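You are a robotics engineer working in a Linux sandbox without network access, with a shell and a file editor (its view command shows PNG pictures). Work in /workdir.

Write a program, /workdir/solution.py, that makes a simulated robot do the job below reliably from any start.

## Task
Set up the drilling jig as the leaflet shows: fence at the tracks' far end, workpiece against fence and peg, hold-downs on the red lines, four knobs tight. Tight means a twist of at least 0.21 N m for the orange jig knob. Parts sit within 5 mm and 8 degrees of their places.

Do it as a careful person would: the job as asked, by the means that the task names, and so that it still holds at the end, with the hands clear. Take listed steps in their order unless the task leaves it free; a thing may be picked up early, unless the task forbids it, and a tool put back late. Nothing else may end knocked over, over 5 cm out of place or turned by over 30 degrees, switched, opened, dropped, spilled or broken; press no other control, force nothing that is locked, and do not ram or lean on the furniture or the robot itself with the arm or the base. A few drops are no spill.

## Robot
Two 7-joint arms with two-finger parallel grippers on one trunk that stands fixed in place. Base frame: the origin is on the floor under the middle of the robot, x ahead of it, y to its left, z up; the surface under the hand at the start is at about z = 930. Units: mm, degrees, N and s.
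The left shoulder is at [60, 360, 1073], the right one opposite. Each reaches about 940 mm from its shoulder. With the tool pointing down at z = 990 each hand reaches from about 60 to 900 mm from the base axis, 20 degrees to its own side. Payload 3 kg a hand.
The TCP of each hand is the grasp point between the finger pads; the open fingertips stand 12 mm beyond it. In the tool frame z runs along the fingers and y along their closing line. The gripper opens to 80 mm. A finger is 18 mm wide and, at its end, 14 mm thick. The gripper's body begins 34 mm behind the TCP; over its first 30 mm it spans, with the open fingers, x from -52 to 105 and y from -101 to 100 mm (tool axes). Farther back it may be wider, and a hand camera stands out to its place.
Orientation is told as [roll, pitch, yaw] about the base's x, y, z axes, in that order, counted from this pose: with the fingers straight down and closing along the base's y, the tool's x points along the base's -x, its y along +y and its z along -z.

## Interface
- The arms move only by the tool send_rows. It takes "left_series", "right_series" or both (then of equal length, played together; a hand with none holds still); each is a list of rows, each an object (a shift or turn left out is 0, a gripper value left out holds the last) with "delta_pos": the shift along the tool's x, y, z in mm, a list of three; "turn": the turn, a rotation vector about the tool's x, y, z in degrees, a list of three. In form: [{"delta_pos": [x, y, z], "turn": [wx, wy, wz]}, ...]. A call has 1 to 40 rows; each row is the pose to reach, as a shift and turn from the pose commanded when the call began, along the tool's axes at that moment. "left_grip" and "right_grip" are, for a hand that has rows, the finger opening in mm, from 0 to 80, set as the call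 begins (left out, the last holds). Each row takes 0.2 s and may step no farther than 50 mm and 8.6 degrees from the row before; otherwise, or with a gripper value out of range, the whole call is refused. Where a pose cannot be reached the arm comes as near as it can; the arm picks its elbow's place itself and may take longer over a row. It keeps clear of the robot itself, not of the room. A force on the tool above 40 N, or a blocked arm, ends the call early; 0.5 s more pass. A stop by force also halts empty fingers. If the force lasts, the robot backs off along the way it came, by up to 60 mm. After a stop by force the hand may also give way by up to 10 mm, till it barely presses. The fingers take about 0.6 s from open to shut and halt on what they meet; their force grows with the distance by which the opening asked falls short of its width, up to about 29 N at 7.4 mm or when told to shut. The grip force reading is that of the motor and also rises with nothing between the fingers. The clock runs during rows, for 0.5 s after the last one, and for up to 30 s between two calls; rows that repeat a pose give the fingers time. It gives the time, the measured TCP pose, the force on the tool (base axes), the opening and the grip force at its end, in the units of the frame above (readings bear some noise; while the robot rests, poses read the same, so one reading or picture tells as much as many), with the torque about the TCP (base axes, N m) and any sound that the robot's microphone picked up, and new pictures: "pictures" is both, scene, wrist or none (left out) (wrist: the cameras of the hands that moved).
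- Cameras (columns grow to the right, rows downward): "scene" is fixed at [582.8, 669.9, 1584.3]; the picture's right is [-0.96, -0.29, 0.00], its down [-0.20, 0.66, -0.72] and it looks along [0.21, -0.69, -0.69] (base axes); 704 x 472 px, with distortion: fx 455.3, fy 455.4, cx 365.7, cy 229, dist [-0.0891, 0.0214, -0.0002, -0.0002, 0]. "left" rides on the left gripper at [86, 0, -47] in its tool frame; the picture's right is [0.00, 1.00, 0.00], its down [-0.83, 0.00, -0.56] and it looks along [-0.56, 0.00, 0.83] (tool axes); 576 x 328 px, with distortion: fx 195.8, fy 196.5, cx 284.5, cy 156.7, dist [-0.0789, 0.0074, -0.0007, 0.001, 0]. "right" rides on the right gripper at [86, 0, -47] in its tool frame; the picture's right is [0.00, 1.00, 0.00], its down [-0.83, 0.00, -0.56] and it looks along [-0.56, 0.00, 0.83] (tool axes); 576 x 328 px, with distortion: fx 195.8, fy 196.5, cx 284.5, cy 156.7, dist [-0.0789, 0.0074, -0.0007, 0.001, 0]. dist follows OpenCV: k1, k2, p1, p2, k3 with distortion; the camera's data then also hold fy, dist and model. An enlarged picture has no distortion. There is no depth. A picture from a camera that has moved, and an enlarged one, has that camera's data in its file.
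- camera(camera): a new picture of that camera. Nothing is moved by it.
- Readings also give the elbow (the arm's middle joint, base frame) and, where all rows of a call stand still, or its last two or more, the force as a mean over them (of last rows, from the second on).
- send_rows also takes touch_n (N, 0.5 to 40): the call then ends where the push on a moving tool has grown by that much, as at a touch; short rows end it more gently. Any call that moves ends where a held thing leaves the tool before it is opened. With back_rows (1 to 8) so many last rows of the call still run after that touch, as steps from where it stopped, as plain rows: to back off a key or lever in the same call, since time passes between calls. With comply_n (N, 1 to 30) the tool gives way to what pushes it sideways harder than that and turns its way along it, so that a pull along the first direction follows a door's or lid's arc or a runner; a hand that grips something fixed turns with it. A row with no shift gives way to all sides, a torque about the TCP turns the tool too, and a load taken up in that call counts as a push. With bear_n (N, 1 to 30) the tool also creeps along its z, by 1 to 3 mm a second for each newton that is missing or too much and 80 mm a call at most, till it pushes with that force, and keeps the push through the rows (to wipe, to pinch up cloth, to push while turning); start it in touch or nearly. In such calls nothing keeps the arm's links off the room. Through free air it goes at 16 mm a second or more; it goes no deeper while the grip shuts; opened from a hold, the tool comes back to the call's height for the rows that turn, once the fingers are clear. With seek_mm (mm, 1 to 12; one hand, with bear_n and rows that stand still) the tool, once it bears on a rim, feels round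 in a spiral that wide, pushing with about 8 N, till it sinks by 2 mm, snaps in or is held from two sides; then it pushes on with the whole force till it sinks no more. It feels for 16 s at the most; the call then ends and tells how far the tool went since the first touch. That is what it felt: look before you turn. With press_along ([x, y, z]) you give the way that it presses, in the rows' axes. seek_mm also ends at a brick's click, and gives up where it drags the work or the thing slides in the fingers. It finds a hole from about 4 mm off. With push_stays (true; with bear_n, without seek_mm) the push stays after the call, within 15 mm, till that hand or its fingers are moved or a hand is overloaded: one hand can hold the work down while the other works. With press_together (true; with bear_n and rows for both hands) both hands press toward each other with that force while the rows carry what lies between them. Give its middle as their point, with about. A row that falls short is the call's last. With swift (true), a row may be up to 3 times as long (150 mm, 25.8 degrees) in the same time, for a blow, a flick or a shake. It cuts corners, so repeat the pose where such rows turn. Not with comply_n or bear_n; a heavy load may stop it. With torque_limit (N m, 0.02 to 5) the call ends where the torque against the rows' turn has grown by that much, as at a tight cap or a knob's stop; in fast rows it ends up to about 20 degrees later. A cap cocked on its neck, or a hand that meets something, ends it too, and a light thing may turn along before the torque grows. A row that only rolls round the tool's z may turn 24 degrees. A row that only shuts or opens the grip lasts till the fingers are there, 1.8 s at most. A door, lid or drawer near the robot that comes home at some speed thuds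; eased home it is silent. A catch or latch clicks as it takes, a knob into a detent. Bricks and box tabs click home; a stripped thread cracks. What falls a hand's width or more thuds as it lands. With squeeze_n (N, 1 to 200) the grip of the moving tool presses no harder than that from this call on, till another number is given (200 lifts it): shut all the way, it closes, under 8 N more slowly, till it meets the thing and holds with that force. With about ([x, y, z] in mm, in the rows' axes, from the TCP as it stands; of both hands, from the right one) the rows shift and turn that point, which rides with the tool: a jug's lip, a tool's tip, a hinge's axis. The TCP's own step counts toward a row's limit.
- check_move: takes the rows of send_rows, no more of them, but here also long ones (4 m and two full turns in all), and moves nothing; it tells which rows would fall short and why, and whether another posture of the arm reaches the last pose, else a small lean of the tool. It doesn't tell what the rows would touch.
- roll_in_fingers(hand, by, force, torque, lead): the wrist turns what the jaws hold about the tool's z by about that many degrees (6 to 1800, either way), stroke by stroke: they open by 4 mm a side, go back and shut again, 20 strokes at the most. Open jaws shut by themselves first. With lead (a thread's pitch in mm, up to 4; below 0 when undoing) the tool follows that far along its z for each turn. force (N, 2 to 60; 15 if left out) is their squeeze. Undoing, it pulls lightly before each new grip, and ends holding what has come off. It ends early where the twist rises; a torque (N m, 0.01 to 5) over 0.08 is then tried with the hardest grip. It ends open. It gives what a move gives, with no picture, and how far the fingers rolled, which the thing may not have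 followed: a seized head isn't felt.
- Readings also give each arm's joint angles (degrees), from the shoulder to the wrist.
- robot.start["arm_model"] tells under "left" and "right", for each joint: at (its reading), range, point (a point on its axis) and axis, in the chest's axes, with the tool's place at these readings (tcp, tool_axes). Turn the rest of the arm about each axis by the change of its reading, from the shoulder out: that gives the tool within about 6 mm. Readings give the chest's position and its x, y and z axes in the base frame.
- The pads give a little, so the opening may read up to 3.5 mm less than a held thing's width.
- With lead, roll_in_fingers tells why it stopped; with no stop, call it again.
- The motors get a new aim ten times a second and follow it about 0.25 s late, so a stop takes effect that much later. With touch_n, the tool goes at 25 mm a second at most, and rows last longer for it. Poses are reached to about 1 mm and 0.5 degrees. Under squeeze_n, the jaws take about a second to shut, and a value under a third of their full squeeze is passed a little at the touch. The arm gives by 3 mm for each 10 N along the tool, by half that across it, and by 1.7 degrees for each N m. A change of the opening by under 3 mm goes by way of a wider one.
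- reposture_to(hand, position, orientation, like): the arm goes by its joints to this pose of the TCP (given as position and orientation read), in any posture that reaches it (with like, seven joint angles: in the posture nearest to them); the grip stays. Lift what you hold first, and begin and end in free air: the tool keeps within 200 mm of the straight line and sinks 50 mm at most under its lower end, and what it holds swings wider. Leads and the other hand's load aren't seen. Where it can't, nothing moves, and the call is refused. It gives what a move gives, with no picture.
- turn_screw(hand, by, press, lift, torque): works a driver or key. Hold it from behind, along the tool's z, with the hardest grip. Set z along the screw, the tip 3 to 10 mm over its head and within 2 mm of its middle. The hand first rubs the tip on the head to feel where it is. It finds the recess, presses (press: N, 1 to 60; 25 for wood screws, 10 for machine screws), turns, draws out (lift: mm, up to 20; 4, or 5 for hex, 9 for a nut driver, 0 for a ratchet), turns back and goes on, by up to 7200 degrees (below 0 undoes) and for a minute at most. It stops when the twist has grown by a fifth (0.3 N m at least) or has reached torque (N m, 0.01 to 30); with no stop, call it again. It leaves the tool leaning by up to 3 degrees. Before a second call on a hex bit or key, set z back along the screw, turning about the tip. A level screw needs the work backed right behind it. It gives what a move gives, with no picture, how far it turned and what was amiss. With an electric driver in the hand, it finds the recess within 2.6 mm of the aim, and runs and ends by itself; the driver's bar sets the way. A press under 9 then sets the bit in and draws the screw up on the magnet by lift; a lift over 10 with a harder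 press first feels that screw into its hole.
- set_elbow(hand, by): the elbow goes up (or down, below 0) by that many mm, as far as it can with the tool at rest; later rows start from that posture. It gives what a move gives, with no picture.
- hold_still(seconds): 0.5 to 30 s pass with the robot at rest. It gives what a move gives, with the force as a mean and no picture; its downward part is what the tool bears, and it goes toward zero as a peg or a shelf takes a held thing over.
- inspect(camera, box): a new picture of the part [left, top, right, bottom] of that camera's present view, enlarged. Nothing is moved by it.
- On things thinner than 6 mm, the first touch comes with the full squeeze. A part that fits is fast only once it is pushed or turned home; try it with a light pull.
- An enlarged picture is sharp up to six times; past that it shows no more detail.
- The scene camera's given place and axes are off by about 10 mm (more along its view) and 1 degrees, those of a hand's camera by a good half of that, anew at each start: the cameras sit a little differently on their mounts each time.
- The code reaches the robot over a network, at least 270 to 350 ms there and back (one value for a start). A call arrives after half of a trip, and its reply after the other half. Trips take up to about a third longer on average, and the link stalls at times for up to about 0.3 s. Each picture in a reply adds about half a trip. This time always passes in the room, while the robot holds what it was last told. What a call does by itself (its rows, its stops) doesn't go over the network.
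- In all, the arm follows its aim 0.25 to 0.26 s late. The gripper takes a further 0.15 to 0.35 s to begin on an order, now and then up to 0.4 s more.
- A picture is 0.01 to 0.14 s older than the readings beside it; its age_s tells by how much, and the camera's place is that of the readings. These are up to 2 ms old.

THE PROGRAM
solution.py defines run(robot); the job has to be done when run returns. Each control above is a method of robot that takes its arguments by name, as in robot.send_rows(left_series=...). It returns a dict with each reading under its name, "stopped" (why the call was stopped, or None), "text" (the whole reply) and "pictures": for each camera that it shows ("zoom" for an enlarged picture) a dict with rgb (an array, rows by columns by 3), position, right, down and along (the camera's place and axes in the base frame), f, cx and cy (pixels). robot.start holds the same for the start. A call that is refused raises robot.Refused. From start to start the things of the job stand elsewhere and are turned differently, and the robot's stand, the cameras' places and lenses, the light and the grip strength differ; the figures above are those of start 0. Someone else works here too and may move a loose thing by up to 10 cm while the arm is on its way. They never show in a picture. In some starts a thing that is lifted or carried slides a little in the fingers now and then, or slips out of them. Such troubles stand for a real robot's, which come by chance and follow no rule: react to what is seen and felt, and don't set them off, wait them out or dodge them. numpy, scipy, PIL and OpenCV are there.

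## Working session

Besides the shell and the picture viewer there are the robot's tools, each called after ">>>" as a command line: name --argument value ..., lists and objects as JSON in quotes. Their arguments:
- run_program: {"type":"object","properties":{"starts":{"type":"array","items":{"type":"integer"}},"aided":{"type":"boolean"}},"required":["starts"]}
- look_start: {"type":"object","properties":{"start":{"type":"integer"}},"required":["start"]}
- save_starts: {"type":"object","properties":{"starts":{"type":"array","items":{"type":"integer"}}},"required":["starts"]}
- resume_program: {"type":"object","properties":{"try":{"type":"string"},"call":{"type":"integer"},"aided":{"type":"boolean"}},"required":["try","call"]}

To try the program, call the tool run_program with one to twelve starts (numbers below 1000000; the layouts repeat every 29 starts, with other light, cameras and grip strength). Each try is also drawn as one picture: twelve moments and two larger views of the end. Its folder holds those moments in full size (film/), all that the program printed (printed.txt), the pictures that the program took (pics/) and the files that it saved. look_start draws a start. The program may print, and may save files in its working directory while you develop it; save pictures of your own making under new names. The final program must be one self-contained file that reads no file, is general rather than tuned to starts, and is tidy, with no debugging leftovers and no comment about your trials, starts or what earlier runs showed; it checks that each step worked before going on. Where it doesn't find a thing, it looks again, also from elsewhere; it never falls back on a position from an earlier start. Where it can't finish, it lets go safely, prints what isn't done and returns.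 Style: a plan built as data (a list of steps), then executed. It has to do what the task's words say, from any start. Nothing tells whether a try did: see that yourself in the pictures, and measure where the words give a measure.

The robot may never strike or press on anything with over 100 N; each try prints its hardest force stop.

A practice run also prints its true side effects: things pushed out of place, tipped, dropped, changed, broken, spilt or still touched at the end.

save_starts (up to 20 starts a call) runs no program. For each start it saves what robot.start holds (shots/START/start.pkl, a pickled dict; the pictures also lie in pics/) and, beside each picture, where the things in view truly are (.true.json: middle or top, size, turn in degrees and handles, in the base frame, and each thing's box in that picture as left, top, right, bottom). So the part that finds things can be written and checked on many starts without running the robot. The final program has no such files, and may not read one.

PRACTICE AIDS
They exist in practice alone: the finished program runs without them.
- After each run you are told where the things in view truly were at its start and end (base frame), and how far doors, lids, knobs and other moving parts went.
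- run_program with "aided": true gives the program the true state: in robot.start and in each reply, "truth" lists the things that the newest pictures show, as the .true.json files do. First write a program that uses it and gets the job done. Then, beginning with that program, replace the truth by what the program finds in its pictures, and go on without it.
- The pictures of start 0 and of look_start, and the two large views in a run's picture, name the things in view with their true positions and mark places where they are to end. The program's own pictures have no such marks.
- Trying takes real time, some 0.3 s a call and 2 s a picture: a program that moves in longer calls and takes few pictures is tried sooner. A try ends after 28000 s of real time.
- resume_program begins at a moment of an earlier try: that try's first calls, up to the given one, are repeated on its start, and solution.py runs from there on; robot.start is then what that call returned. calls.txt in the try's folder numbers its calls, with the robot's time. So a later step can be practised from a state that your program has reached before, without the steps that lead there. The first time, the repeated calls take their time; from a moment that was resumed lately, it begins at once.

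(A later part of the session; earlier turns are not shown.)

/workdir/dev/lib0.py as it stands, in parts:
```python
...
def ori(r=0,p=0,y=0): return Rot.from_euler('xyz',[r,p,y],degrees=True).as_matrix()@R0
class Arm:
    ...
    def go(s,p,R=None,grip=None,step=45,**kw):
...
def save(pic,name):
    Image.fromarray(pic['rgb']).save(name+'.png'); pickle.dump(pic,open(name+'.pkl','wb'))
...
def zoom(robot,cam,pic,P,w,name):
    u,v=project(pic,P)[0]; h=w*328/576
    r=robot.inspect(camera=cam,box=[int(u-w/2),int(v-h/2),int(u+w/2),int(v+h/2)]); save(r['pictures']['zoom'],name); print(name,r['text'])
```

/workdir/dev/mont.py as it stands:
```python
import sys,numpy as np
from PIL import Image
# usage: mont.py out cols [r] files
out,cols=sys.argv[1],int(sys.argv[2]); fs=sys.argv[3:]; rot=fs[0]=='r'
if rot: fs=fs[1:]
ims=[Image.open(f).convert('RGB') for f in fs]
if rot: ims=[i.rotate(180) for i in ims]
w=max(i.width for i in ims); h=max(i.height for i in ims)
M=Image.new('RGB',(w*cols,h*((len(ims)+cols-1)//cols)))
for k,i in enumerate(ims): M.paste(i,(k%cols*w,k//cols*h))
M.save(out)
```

View /workdir/pics/a.png

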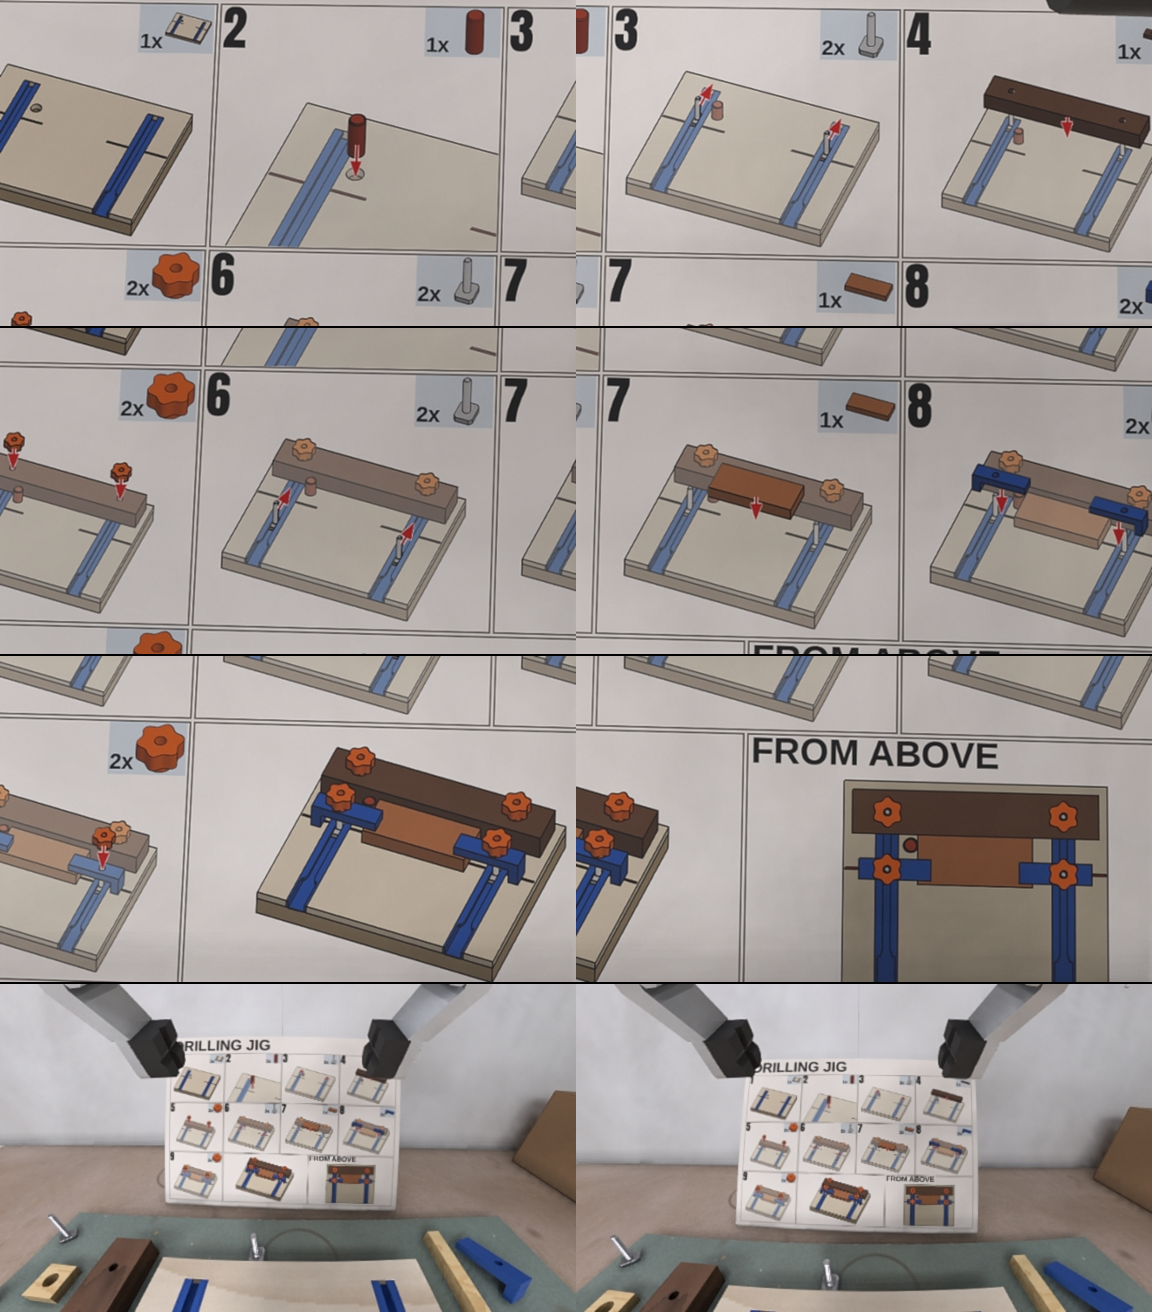

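```bash
cd /workdir; python3 - <<'E'
import json,pickle,numpy as np
for i in range(29):
    d=pickle.load(open(f'shots/{i}/start.pkl','rb'))
    T=[t for t in json.load(open(f'shots/{i}/pics/000_left.true.json'))['things'] if t['name']=='drill table']
    m=d['arm_model']
    print(i,T[0]['centre'] if T else None,d['chest position'],m['left']['point'][0],m['right']['point'][0],d['left_position'],d['right_position'],d['left_orientation'],d['pictures']['scene']['position'],d['pictures']['left']['f'],d['pictures']['left']['rgb'].shape,d['pictures']['scene']['rgb'].shape,d['pictures']['scene']['f'])
for i in (1,2,3):
    d=pickle.load(open(f'shots/{i}/start.pkl','rb'))
    for c in ('left','right'):
        p=d['pictures'][c]; print(i,c,np.round(p['position']-d[c+'_position'],1),p['along'],p['right'],p['dist'],p['cx'],p['cy'],p['f'])
E
```

```text
0 [710.0, -10.0, 960.0] [-0.0, -0.1, 1072.9] [60.0, 360.0, 0.0] [60.0, -360.0, 0.0] [487.0, 197.4, 1249.6] [559.9, -270.1, 1244.2] [0.0, 0.0, 0.0] [ 582.8  669.9 1584.3] 195.8 (328, 576, 3) (472, 704, 3) 455.3
1 [710.0, -60.0, 960.0] [0.1, 0.0, 1073.1] [60.0, 360.0, 0.0] [60.0, -360.0, 0.0] [634.3, 109.1, 1192.3] [455.1, -268.5, 1248.6] [0.0, 0.0, 0.0] [ 164.1  874.9 1792.3] 195.8 (328, 576, 3) (472, 704, 3) 603.9
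2 [710.0, -60.0, 960.0] [-0.1, 0.0, 1072.9] [60.0, 360.0, 0.0] [60.0, -360.0, 0.0] [479.9, 70.7, 1264.0] [534.4, -387.8, 1254.5] [0.0, 0.0, 0.0] [ 309.1 1031.  1606.7] 195.8 (328, 576, 3) (472, 704, 3) 603.9
3 [710.0, 90.0, 960.0] [0.1, 0.1, 1072.9] [60.0, 360.0, 0.0] [60.0, -360.0, 0.0] [563.6, 215.6, 1260.2] [579.9, -273.3, 1237.0] [0.0, 0.0, 0.0] [  69.8  941.  1809. ] 195.8 (328, 576, 3) (472, 704, 3) 603.9
4 [710.0, 40.0, 960.0] [0.0, 0.1, 1073.0] [60.0, 360.0, 0.0] [60.0, -360.0, 0.0] [549.2, 254.0, 1267.2] [492.4, -156.2, 1192.6] [0.0, 0.0, 0.0] [ 124.8  854.2 1820.5] 195.8 (328, 576, 3) (472, 704, 3) 603.9
5 [760.0, -10.0, 960.0] [-0.1, 0.2, 1073.1] [60.0, 360.0, 0.0] [60.0, -360.0, 0.0] [583.9, 151.3, 1273.8] [508.8, -317.1, 1197.8] [0.0, 0.0, 0.0] [ 292.   636.2 1535.3] 195.8 (328, 576, 3) (472, 704, 3) 488.4
6 [710.0, 40.0, 960.0] [0.0, 0.2, 1072.8] [60.0, 360.0, 0.0] [60.0, -360.0, 0.0] [488.6, 195.5, 1265.4] [508.8, -132.2, 1251.0] [0.0, 0.0, 0.0] [ 303.5  936.2 1852.6] 195.8 (328, 576, 3) (472, 704, 3) 603.9
7 [710.0, 40.0, 960.0] [-0.1, -0.1, 1073.1] [60.0, 360.0, 0.0] [60.0, -360.0, 0.0] [608.3, 229.4, 1233.2] [556.3, -177.9, 1226.6] [0.0, 0.0, 0.0] [ 127.6  905.6 1783.3] 195.8 (328, 576, 3) (472, 704, 3) 603.9
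8 [710.0, 40.0, 960.0] [-0.1, 0.1, 1073.0] [60.0, 360.0, 0.0] [60.0, -360.0, 0.0] [489.9, 237.2, 1243.8] [562.4, -257.9, 1238.7] [0.0, 0.0, 0.0] [  81.   565.5 2086.9] 195.8 (328, 576, 3) (472, 704, 3) 603.9
9 [710.0, -10.0, 960.0] [-0.0, 0.0, 1072.8] [60.0, 360.0, 0.0] [60.0, -360.0, 0.0] [532.1, 206.0, 1274.4] [559.9, -275.7, 1199.9] [0.0, 0.0, 0.0] [  -8.3 1188.7 1941.1] 195.8 (328, 576, 3) (472, 704, 3) 603.9
10 [710.0, 40.0, 960.0] [-0.1, 0.1, 1073.0] [60.0, 360.0, 0.0] [60.0, -360.0, 0.0] [583.4, 182.6, 1217.8] [572.1, -346.9, 1260.2] [0.0, 0.0, 0.0] [ 495.6  169.7 1970.6] 195.8 (328, 576, 3) (472, 704, 3) 422.1
11 [710.0, 90.0, 960.0] [0.0, -0.0, 1073.1] [60.0, 360.0, 0.0] [60.0, -360.0, 0.0] [479.2, 198.3, 1267.5] [589.0, -207.7, 1272.4] [0.0, 0.0, 0.0] [  -8.7  754.8 1210. ] 195.8 (328, 576, 3) (472, 704, 3) 567.2
12 [710.0, 40.0, 960.0] [-0.2, -0.1, 1072.9] [60.0, 360.0, 0.0] [60.0, -360.0, 0.0] [537.3, 189.3, 1278.3] [495.0, -200.3, 1233.0] [0.0, 0.0, 0.0] [ 301.1  735.1 1556.8] 195.8 (328, 576, 3) (472, 704, 3) 502.1
13 [710.0, 40.0, 960.0] [-0.1, 0.1, 1072.9] [60.0, 360.0, 0.0] [60.0, -360.0, 0.0] [562.3, 254.4, 1219.6] [539.9, -252.5, 1198.2] [0.0, 0.0, 0.0] [ 233.9  994.8 1715.3] 195.8 (328, 576, 3) (472, 704, 3) 603.9
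14 [710.0, 40.0, 960.0] [0.1, -0.0, 1073.0] [60.0, 360.0, 0.0] [60.0, -360.0, 0.0] [565.4, 143.0, 1220.3] [508.6, -331.9, 1265.6] [0.0, 0.0, 0.0] [ 145.1 1061.7 1600.4] 195.8 (328, 576, 3) (472, 704, 3) 603.9
15 [710.0, 40.0, 960.0] [0.2, -0.2, 1073.0] [60.0, 360.0, 0.0] [60.0, -360.0, 0.0] [505.3, 212.2, 1276.8] [519.4, -308.1, 1191.1] [0.0, 0.0, 0.0] [ 229.6  672.7 1538.6] 195.8 (328, 576, 3) (472, 704, 3) 526.1
16 [760.0, 90.0, 960.0] [0.1, 0.0, 1073.0] [60.0, 360.0, 0.0] [60.0, -360.0, 0.0] [619.4, 222.4, 1219.8] [639.4, -235.3, 1243.1] [0.0, 0.0, 0.0] [ 268.9  654.7 1636.6] 195.8 (328, 576, 3) (472, 704, 3) 526.0
17 [710.0, 40.0, 960.0] [-0.1, -0.0, 1073.2] [60.0, 360.0, 0.0] [60.0, -360.0, 0.0] [636.9, 197.5, 1218.9] [506.8, -182.4, 1220.5] [0.0, 0.0, 0.0] [ 432.9 -542.7 1959.7] 195.8 (328, 576, 3) (472, 704, 3) 462.5
18 [710.0, 40.0, 960.0] [-0.0, 0.1, 1073.0] [60.0, 360.0, 0.0] [60.0, -360.0, 0.0] [524.0, 180.6, 1251.5] [630.5, -243.7, 1227.2] [0.0, 0.0, 0.0] [ 261.4  663.1 1562.7] 195.8 (328, 576, 3) (472, 704, 3) 531.7
19 [710.0, 40.0, 960.0] [-0.0, 0.0, 1072.8] [60.0, 360.0, 0.0] [60.0, -360.0, 0.0] [515.7, 228.0, 1196.9] [596.8, -307.4, 1300.4] [0.0, 0.0, -0.1] [ 526.7  760.7 1490. ] 195.8 (328, 576, 3) (472, 704, 3) 457.0
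20 [710.0, -60.0, 960.0] [-0.0, 0.1, 1073.2] [60.0, 360.0, 0.0] [60.0, -360.0, 0.0] [488.9, 156.9, 1220.8] [453.1, -261.9, 1283.8] [0.0, 0.0, 0.0] [ 494.8   30.9 2010.3] 195.8 (328, 576, 3) (472, 704, 3) 519.4
21 [710.0, 40.0, 960.0] [0.0, -0.1, 1073.0] [60.0, 360.0, 0.0] [60.0, -360.0, 0.0] [484.5, 221.3, 1290.6] [483.7, -192.6, 1220.1] [0.0, 0.0, 0.0] [ 354.3  733.3 1502. ] 195.8 (328, 576, 3) (472, 704, 3) 452.7
22 [760.0, 90.0, 960.0] [-0.0, -0.2, 1073.1] [60.0, 360.0, 0.0] [60.0, -360.0, 0.0] [541.9, 210.5, 1212.3] [597.3, -286.5, 1278.1] [0.0, 0.0, 0.0] [  54.8  670.1 1437.4] 195.8 (328, 576, 3) (472, 704, 3) 557.2
23 [710.0, -10.0, 960.0] [-0.1, 0.0, 1073.0] [60.0, 360.0, 0.0] [60.0, -360.0, 0.0] [473.9, 104.1, 1248.4] [495.0, -368.5, 1232.1] [0.0, 0.0, 0.0] [ 418.7  516.4 1733. ] 195.8 (328, 576, 3) (472, 704, 3) 415.3
24 [710.0, -10.0, 960.0] [0.1, 0.1, 1073.2] [60.0, 360.0, 0.0] [60.0, -360.0, 0.0] [545.3, 156.9, 1274.0] [610.1, -291.6, 1293.7] [0.0, 0.0, 0.0] [ 270.6  623.  1560.4] 195.8 (328, 576, 3) (472, 704, 3) 520.6
25 [710.0, 40.0, 960.0] [0.1, -0.0, 1072.8] [60.0, 360.0, 0.0] [60.0, -360.0, 0.0] [623.6, 267.8, 1198.9] [595.7, -245.0, 1199.1] [0.0, 0.0, 0.0] [ 446.7 -561.3 1992.3] 195.8 (328, 576, 3) (472, 704, 3) 439.7
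26 [710.0, 40.0, 960.0] [-0.1, -0.1, 1072.9] [60.0, 360.0, 0.0] [60.0, -360.0, 0.0] [522.0, 196.6, 1199.5] [512.6, -251.6, 1298.9] [0.0, 0.0, 0.0] [ -12.   506.9 2064.9] 195.8 (328, 576, 3) (472, 704, 3) 603.9
27 [760.0, -10.0, 960.0] [-0.0, -0.1, 1072.9] [60.0, 360.0, 0.0] [60.0, -360.0, 0.0] [472.1, 111.4, 1255.8] [483.8, -294.5, 1239.9] [0.0, 0.0, 0.0] [ 416.8  679.2 1568.6] 195.8 (328, 576, 3) (472, 704, 3) 450.7
28 [710.0, 40.0, 960.0] [-0.1, 0.1, 1072.9] [60.0, 360.0, 0.0] [60.0, -360.0, 0.0] [491.7, 162.1, 1252.6] [633.6, -223.2, 1250.6] [0.0, 0.0, 0.0] [ 262.5 1082.8 1659.3] 195.8 (328, 576, 3) (472, 704, 3) 603.9
1 left [-86.2   0.1  47.3] [ 0.5626  0.0013 -0.8268] [1.0e-04 1.0e+00 1.6e-03] [-0.0789  0.0074 -0.0007  0.001   0.    ] 284.5 156.7 195.8
1 right [-86.4  -1.   46.9] [ 0.5627  0.0019 -0.8267] [-2.0e-04  1.0e+00  2.1e-03] [-0.0789  0.0074 -0.0007  0.001   0.    ] 284.5 156.7 195.8
2 left [-85.8   0.6  47.7] [ 5.634e-01  1.000e-04 -8.262e-01] [-1.1e-03  1.0e+00 -5.0e-04] [-0.0789  0.0074 -0.0007  0.001   0.    ] 284.5 156.7 195.8
2 right [-87.3   0.4  47.3] [ 5.632e-01 -1.000e-04 -8.263e-01] [-1.e-03  1.e+00 -7.e-04] [-0.0789  0.0074 -0.0007  0.001   0.    ] 284.5 156.7 195.8
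3 left [-85.8   0.3  47.7] [ 5.638e-01 -6.000e-04 -8.258e-01] [-1.e-04  1.e+00 -9.e-04] [-0.0789  0.0074 -0.0007  0.001   0.    ] 284.5 156.7 195.8
3 right [-86.7   0.3  46.9] [ 5.639e-01 -3.000e-04 -8.258e-01] [-3.e-04  1.e+00 -6.e-04] [-0.0789  0.0074 -0.0007  0.001   0.    ] 284.5 156.7 195.8
```

```bash
cd /workdir; cat dev/lib0.py > solution.py; cat >> solution.py <<'E'
def run(robot):
    L=Arm(robot,'left'); Rr=Arm(robot,'right')
    def look(A,c,R):
        r=A.go(np.array(c)-R@[86,0,-47],R); print(r[A.n+'_position'],A.p,r[A.n+'_orientation'],r[A.n+'_joint angles']); return robot.camera(camera=A.n)['pictures'][A.n]
    Rd=ori(0,30,0)
    pic=look(L,[620,30,1200],Rd); save(pic,'top')
    zoom(robot,'left',pic,[700,-10,978],330,'t0')
    zoom(robot,'left',pic,[770,70,978],96,'t1')
    zoom(robot,'left',pic,[770,-100,978],96,'t2')
    zoom(robot,'left',pic,[610,90,978],96,'t3')
    zoom(robot,'left',pic,[610,-100,978],96,'t4')
    pic=look(L,[660,290,1180],Rd); save(pic,'top2')
    zoom(robot,'left',pic,[720,280,950],400,'p0')
    zoom(robot,'left',pic,[615,200,974],96,'p1')
    zoom(robot,'left',pic,[780,320,960],96,'p2')
    zoom(robot,'left',pic,[650,385,950],96,'p3')
    L.go([540,90,1010],ori(0,0,0)); pic=robot.camera(camera='left')['pictures']['left']; save(pic,'front')
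    zoom(robot,'left',pic,[590,90,970],96,'f0')
    zoom(robot,'left',pic,[572,270,960],96,'f1')
    L.go([487,250,1250],ori(0,0,0))
    pic=look(Rr,[650,-330,1180],Rd); save(pic,'top3')
    zoom(robot,'right',pic,[680,-330,950],400,'r0')
    zoom(robot,'right',pic,[658,-320,950],96,'r1')
    zoom(robot,'right',pic,[544,-384,950],96,'r2')
    zoom(robot,'right',pic,[827,-276,950],96,'r3')
    zoom(robot,'right',pic,[670,-234,950],150,'r4')
E
sed -i 's/    u,v=project(pic,P)\[0\]; h=w\*328\/576/    u,v=project(pic,P)[0]; h=w*328\/576; u=np.clip(u,w\/2,576-w\/2); v=np.clip(v,h\/2,328-h\/2)/' solution.py dev/lib0.py
```

```text
(no output)
```

>>> run_program --starts '[0]'

```text
start 0: the program ran to its end; ended at 23 s after 25 calls; force stops 0; side effects: none; picture: runs/005_start0/film.png
truly, at the start (base frame, mm): stop peg middle [769.0, 349.0, 964.0], turned 142.0 degrees; walnut jig fence middle [715.0, 197.0, 958.0], turned 0.0 degrees; cherry workpiece middle [670.0, -234.0, 952.0], turned -24.0 degrees; hold-down arm middle [544.0, -384.0, 942.0], turned -41.0 degrees; hold-down arm middle [827.0, -276.0, 949.0], turned -166.0 degrees; track bolt middle [650.0, 385.0, 955.0], turned -16.0 degrees; track bolt middle [869.0, 334.0, 967.0], turned 39.0 degrees; track bolt middle [572.0, 270.0, 967.0], turned -109.0 degrees; track bolt middle [855.0, 35.0, 967.0], turned -89.0 degrees; orange jig knob middle [562.0, -288.0, 953.0], turned 174.0 degrees; orange jig knob middle [585.0, -452.0, 941.0], turned 25.0 degrees; orange jig knob middle [658.0, -320.0, 953.0], turned -105.0 degrees; orange jig knob middle [734.0, -421.0, 941.0], turned 99.0 degrees; drill table middle [710.0, -10.0, 960.0], turned -90.0 degrees; jig parts board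 middle [740.0, -10.0, 946.0], turned -90.0 degrees
truly, at the end (base frame, mm): stop peg middle [769.0, 349.0, 964.0], turned 142.0 degrees; walnut jig fence middle [715.0, 197.0, 958.0], turned 0.0 degrees; cherry workpiece middle [670.0, -234.0, 952.0], turned -24.0 degrees; hold-down arm middle [544.0, -384.0, 942.0], turned -41.0 degrees; hold-down arm middle [827.0, -276.0, 949.0], turned -166.0 degrees; track bolt middle [650.0, 385.0, 955.0], turned -16.0 degrees; track bolt middle [869.0, 334.0, 967.0], turned 39.0 degrees; track bolt middle [572.0, 270.0, 967.0], turned -109.0 degrees; track bolt middle [855.0, 35.0, 967.0], turned -89.0 degrees; orange jig knob middle [562.0, -288.0, 953.0], turned 174.0 degrees; orange jig knob middle [585.0, -452.0, 941.0], turned 25.0 degrees; orange jig knob middle [658.0, -320.0, 953.0], turned -105.0 degrees; orange jig knob middle [734.0, -421.0, 941.0], turned 99.0 degrees; drill table middle [710.0, -10.0, 960.0], turned -90.0 degrees; jig parts board middle [740.0, -10.0, 946.0], turned -90.0 degrees; long cardboard box middle [740.0, -730.0, 1030.0], turned -178.0 degrees
[645.9, 51.2, 1131.8] [ 670.97818473   30.         1116.29680602] [0.0, 26.1, 0.0] [20.1, 53.6, 12.9, 25.7, 2.8, 124.4, 31.0]
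t0 1.48 times; it has an f, cx and cy of its own
t1 5.40 times; it has an f, cx and cy of its own
t2 4.86 times; it has an f, cx and cy of its own
t3 5.87 times; it has an f, cx and cy of its own
t4 5.36 times; it has an f, cx and cy of its own
[685.7, 312.3, 1116.4] [ 710.97818473  290.         1096.29680602] [-0.2, 26.0, -0.1] [-1.6, 35.7, 8.7, 58.2, -2.1, 112.4, 6.2]
p0 1.22 times; it has an f, cx and cy of its own
p1 5.50 times; it has an f, cx and cy of its own
p2 5.59 times; it has an f, cx and cy of its own
p3 5.82 times; it has an f, cx and cy of its own
f0 5.57 times; it has an f, cx and cy of its own
f1 4.71 times; it has an f, cx and cy of its own
[698.6, -330.3, 1095.9] [ 700.97818473 -330.         1096.29680602] [-0.1, 29.8, 0.1] [1.8, 45.1, 1.0, 45.1, 0.6, 119.6, 2.7]
r0 1.26 times; it has an f, cx and cy of its own
r1 5.92 times; it has an f, cx and cy of its own
r2 5.27 times; it has an f, cx and cy of its own
r3 5.20 times; it has an f, cx and cy of its own
r4 3.60 times; it has an f, cx and cy of its own
```

```bash
cd /workdir/runs/005_start0; python3 ../../dev/mont.py ../../pics/a.png 2 r top.png t0.png t1.png t2.png t3.png t4.png front.png f0.png;  python3 ../../dev/mont.py ../../pics/b.png 3 r p0.png p1.png p2.png p3.png f1.png r0.png r1.png r2.png r3.png r4.png top3.png top2.png
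```

```text
(no output)
```

View /workdir/pics/a.png

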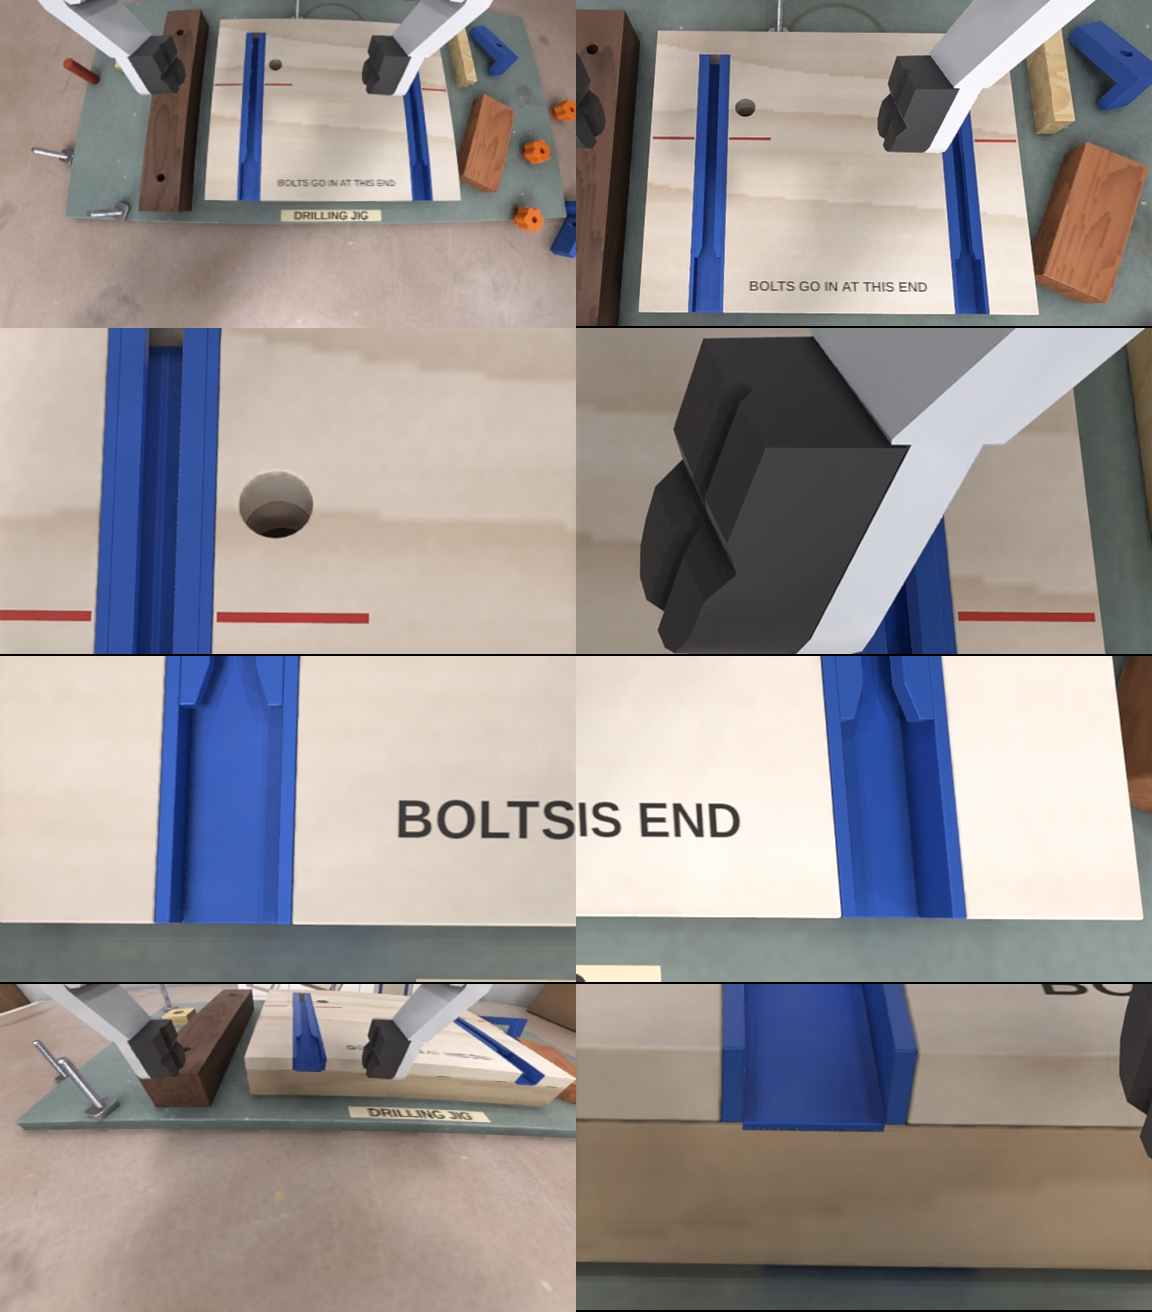

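View /workdir/pics/b.png

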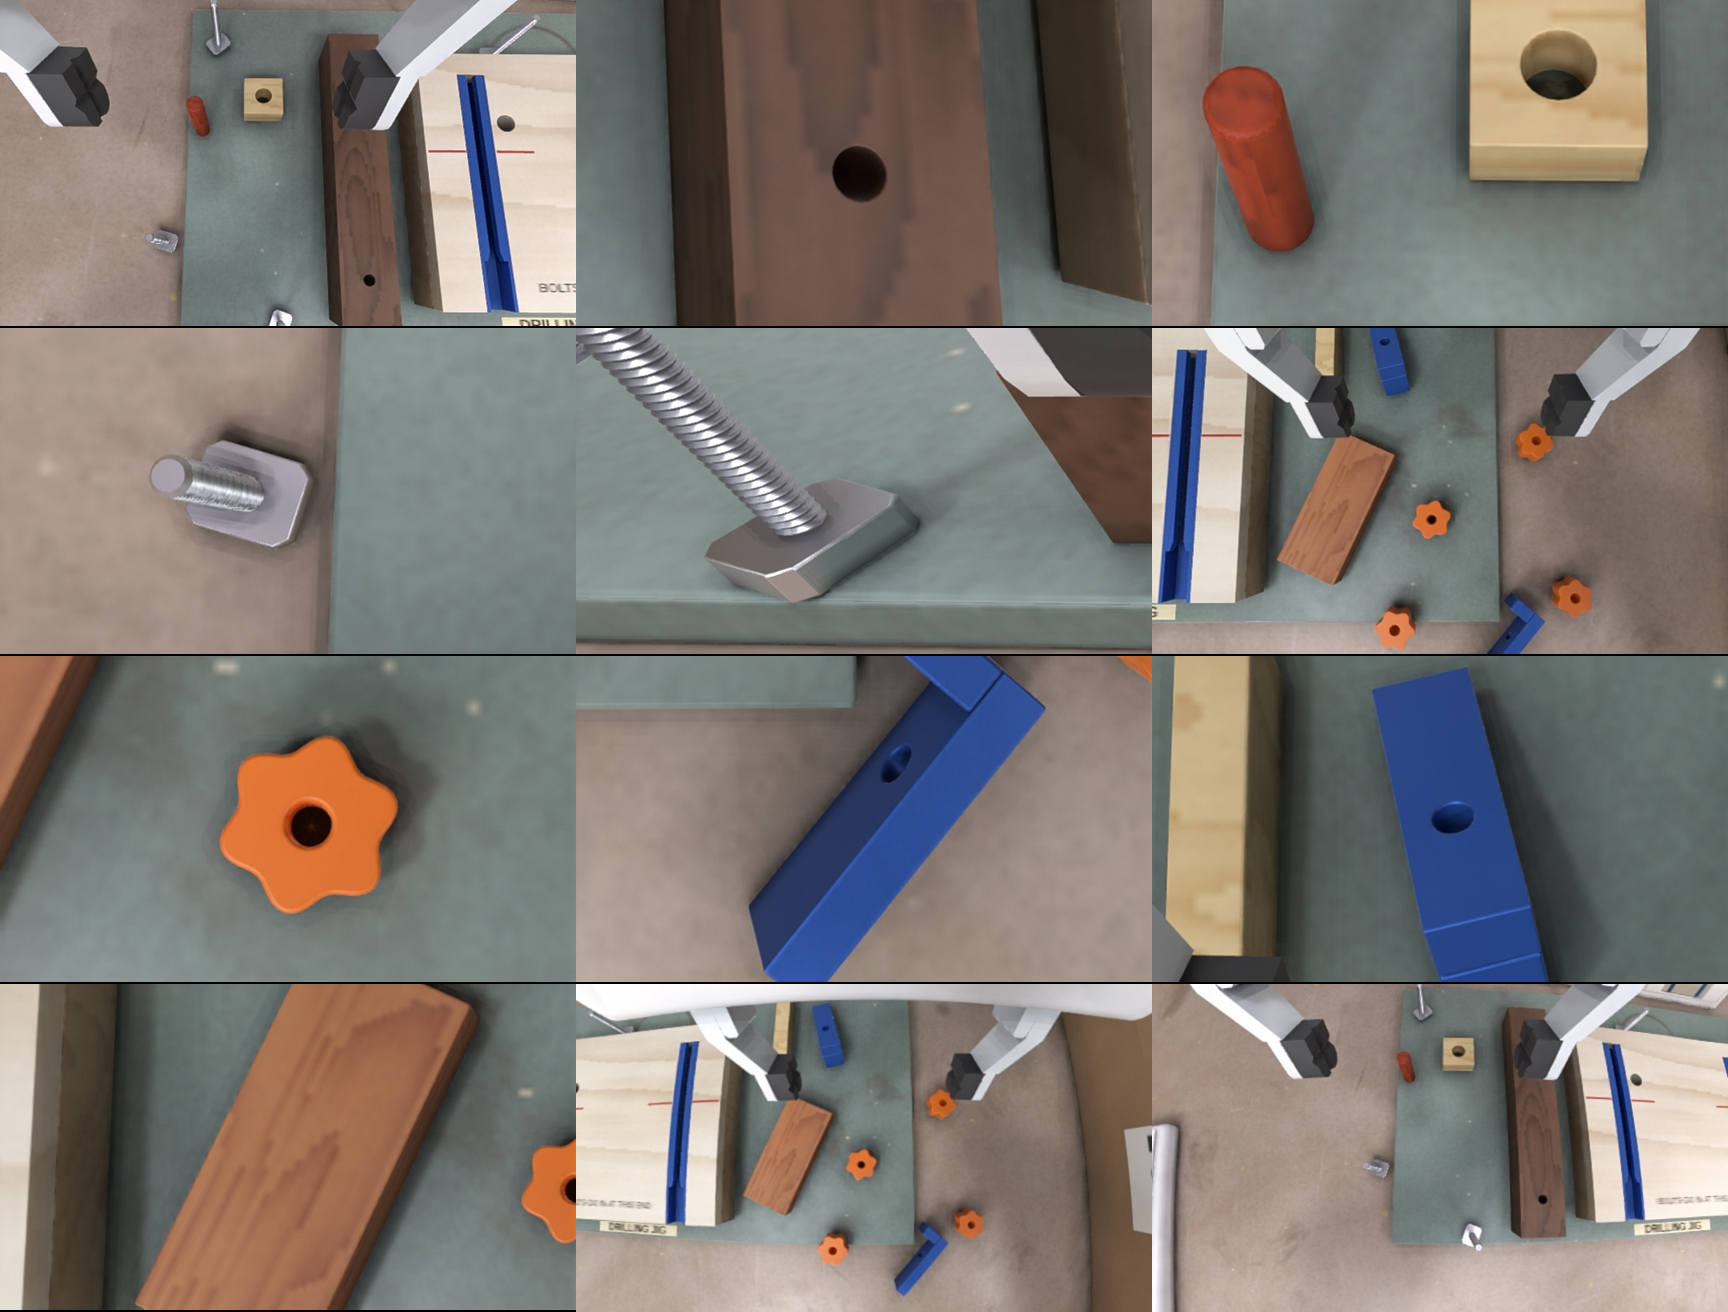

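```bash
cd /workdir; cat dev/lib0.py > solution.py; cat >> solution.py <<'E'
def run(robot):
    L=Arm(robot,'left'); Rr=Arm(robot,'right')
    def rel(A,r):
        pic=robot.camera(camera=A.n)['pictures'][A.n]
        R=ori(*r[A.n+'_orientation']); p=np.array(r[A.n+'_position'])
        print(A.n,'cmd err',np.round(p-A.p,1),'cam',np.round(R.T@(pic['position']-p),2),np.round(R.T@pic['along'],4),np.round(R.T@pic['right'],4),r[A.n+'_force'],r[A.n+'_moment'],r['clock'])
        return pic
    # flipped knob at 507,-296 and upright one at 540,-426
    pic=rel(Rr,Rr.go([500,-330,1030],ori(0,0,0)))
    zoom(robot,'right',pic,[507,-296,941],96,'k0'); zoom(robot,'right',pic,[540,-426,941],96,'k1')
    pic=rel(Rr,Rr.go([440,-330,1000],ori(0,-10,0)))
    zoom(robot,'right',pic,[507,-296,941],96,'k2'); zoom(robot,'right',pic,[540,-426,941],96,'k3')
    pic=rel(L,L.go([640,350,1020],ori(0,0,0)))
    zoom(robot,'left',pic,[681,358,937],96,'k4')
    rel(L,L.go([500,350,1200],ori(0,0,0)))
    rel(Rr,Rr.go([500,-330,1200],ori(0,0,0)))
    # left looks at the right hand
    rel(Rr,Rr.go([520,-130,1150],ori(0,0,0)))
    rel(L,L.go([520,200,1230],ori(0,0,-90)))
    Rl=ori(0,-56,-90)
    pic=rel(L,L.go(np.array([520,200,1200])-Rl@[86,0,-47],Rl)); save(pic,'h0')
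    zoom(robot,'left',pic,[520,-130,1230],400,'h1'); zoom(robot,'left',pic,[520,-130,1190],160,'h2')
    rel(Rr,Rr.go([520,-130,1150],ori(0,0,90)))
    zoom(robot,'left',pic,[520,-130,1230],400,'h3'); zoom(robot,'left',pic,[520,-130,1190],160,'h4')
    rel(Rr,Rr.go([520,-130,1150],ori(0,0,180),grip=0))
    zoom(robot,'left',pic,[520,-130,1230],400,'h5'); zoom(robot,'left',pic,[520,-130,1190],160,'h6')
    rel(Rr,Rr.go([520,-130,1150],ori(0,0,90)))
    zoom(robot,'left',pic,[520,-130,1230],400,'h7'); zoom(robot,'left',pic,[520,-130,1170],96,'h8')
E
```

```text
(no output)
```

>>> run_program --starts '[1]'

```text
start 1: the program ran to its end; ended at 39 s after 35 calls; force stops 0; side effects: none; picture: runs/006_start1/film.png
truly, at the start (base frame, mm): stop peg middle [900.0, 240.0, 964.0], turned 117.0 degrees; walnut jig fence middle [715.0, 147.0, 958.0], turned 0.0 degrees; cherry workpiece middle [655.0, -269.0, 952.0], turned 0.0 degrees; hold-down arm middle [666.0, -488.0, 937.0], turned 39.0 degrees; hold-down arm middle [791.0, -325.0, 949.0], turned -126.0 degrees; track bolt middle [530.0, 123.0, 955.0], turned -22.0 degrees; track bolt middle [592.0, 357.0, 955.0], turned 155.0 degrees; track bolt middle [681.0, 358.0, 937.0], turned 89.0 degrees; track bolt middle [522.0, 235.0, 955.0], turned -10.0 degrees; orange jig knob middle [507.0, -296.0, 941.0], turned -170.0 degrees; orange jig knob middle [540.0, -426.0, 941.0], turned 168.0 degrees; orange jig knob middle [622.0, -374.0, 953.0], turned -111.0 degrees; orange jig knob middle [690.0, -410.0, 953.0], turned -180.0 degrees; drill table middle [710.0, -60.0, 960.0], turned -90.0 degrees; jig parts board middle [740.0, -60.0, 946.0], turned -90.0 degrees
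truly, at the end (base frame, mm): stop peg middle [900.0, 240.0, 964.0], turned 117.0 degrees; walnut jig fence middle [715.0, 147.0, 958.0], turned 0.0 degrees; cherry workpiece middle [655.0, -269.0, 952.0], turned 0.0 degrees; hold-down arm middle [666.0, -488.0, 937.0], turned 39.0 degrees; hold-down arm middle [791.0, -325.0, 949.0], turned -126.0 degrees; track bolt middle [530.0, 123.0, 955.0], turned -22.0 degrees; track bolt middle [592.0, 357.0, 955.0], turned 155.0 degrees; track bolt middle [681.0, 358.0, 937.0], turned 89.0 degrees; track bolt middle [522.0, 235.0, 955.0], turned -10.0 degrees; orange jig knob middle [507.0, -296.0, 941.0], turned -170.0 degrees; orange jig knob middle [540.0, -426.0, 941.0], turned 168.0 degrees; orange jig knob middle [622.0, -374.0, 953.0], turned -111.0 degrees; orange jig knob middle [690.0, -410.0, 953.0], turned -180.0 degrees; drill table middle [710.0, -60.0, 960.0], turned -90.0 degrees; jig parts board middle [740.0, -60.0, 946.0], turned -90.0 degrees
truly, parts that move: end chest top drawer slides from 0 (shut) to 420 (open) mm: 0 at the start, 0 to 0 on the way, 0 at the end
 1.0e-04  1.0e+00 -1.9e-03] [0.4, -0.2, -0.9] [-0.04, 0.02, -0.04] 11.6
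right cmd err [ 0.1 -2.3  0.1] cam [ 85.92  -0.6  -46.65] [-0.562   0.002   0.8272] [ 2.0e-04  1.0e+00 -2.2e-03] [0.5, 0.4, -1.4] [-0.03, 0.01, 0.0] 13.9
right cmd err [-2.6 -0.9  1.4] cam [ 85.7   -1.36 -47.  ] [-0.5636  0.0047  0.8261] [ 5.0e-04  1.0e+00 -5.4e-03] [0.7, 0.2, -0.6] [0.03, 0.01, -0.01] 16.2
STOP clock: 18.9
left_position: [494.5, 341.9, 1193.0]
left_orientation: [-0.4, 0.3, -10.2]
left_force: [0.5, -0.5, -0.5]
left_moment: [0.01, 0.03, -0.01]
left_finger_gap: 79.9
left_grip_force: 0.0
left_joint angles: [6.2, -22.6, -3.3, 124.1, -0.9, 78.8, -6.8]
left_elbow: [16.0, 372.4, 1397.9]
right_position: [517.4, -131.3, 1151.5]
right_orientation: [0.0, -0.1, 0.0]
right_force: [0.3, 0.0, -0.1]
right_moment: [0.0, -0.01, 0.02]
right_finger_gap: 79.8
right_grip_force: 0.0
right_joint angles: [10.4, -9.3, 15.1, 116.8, 2.5, 72.1, 24.6]
right_elbow: [83.5, -335.9, 1397.8]
left joints allow a turn about the tool's z of: [260.0, -130.0]
the left wrist leant on something, up to 42 N
chest position: [0.1, 0.0, 1073.1]
chest axes: [[1.0, 0.0, 0.0], [0.0, 1.0, 0.0], [0.0, 0.0, 1.0]]
hardest press of base, trunk or arm so far: 41 N
stops so far: 1
stopped in row 3 (left hand): the arm was blocked (hand on something outside); the commanded pose is now the measured one
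left cmd err [0. 0. 0.] cam [ 86.52  -0.31 -47.55] [-0.5622  0.0022  0.827 ] [ 9.0e-04  1.0e+00 -2.1e-03] [0.5, -0.5, -0.5] [0.01, 0.03, -0.01] 18.9
left cmd err [-1.1  0.8  0.8] cam [ 85.73  -0.64 -46.54] [-0.5621  0.0028  0.8271] [ 0.0035  1.     -0.001 ] [0.1, 0.4, 0.9] [-0.03, -0.03, -0.03] 22.5
h1 1.26 times; it has an f, cx and cy of its own
h2 3.53 times; it has an f, cx and cy of its own
right cmd err [-2.4 -1.8  1.3] cam [ 87.08   0.77 -47.05] [-0.5639 -0.0028  0.8257] [-0.0036  1.      0.0011] [-0.1, 0.3, 0.2] [0.02, 0.02, 0.02] 27.4
h3 1.26 times; it has an f, cx and cy of its own
h4 3.53 times; it has an f, cx and cy of its own
right cmd err [-2.9 -1.3  2. ] cam [ 85.88   1.28 -47.15] [-0.562  -0.0026  0.8271] [-0.003   1.      0.0012] [0.3, 0.1, 0.2] [0.02, -0.04, 0.01] 32.4
h5 1.26 times; it has an f, cx and cy of its own
h6 3.53 times; it has an f, cx and cy of its own
right cmd err [-2.3 -1.   1.4] cam [ 87.08  -0.1  -46.95] [-0.5635  0.0018  0.826 ] [3.8e-03 1.0e+00 5.0e-04] [0.1, 0.5, -0.8] [0.0, 0.0, -0.01] 37.2
h7 1.26 times; it has an f, cx and cy of its own
h8 5.91 times; it has an f, cx and cy of its own
```

```bash
cd /workdir/runs/006_start1;  python3 ../../dev/mont.py ../../pics/a.png 3 r k?.png;  python3 ../../dev/mont.py ../../pics/b.png 3 r h?.png
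```

```text
(no output)
```

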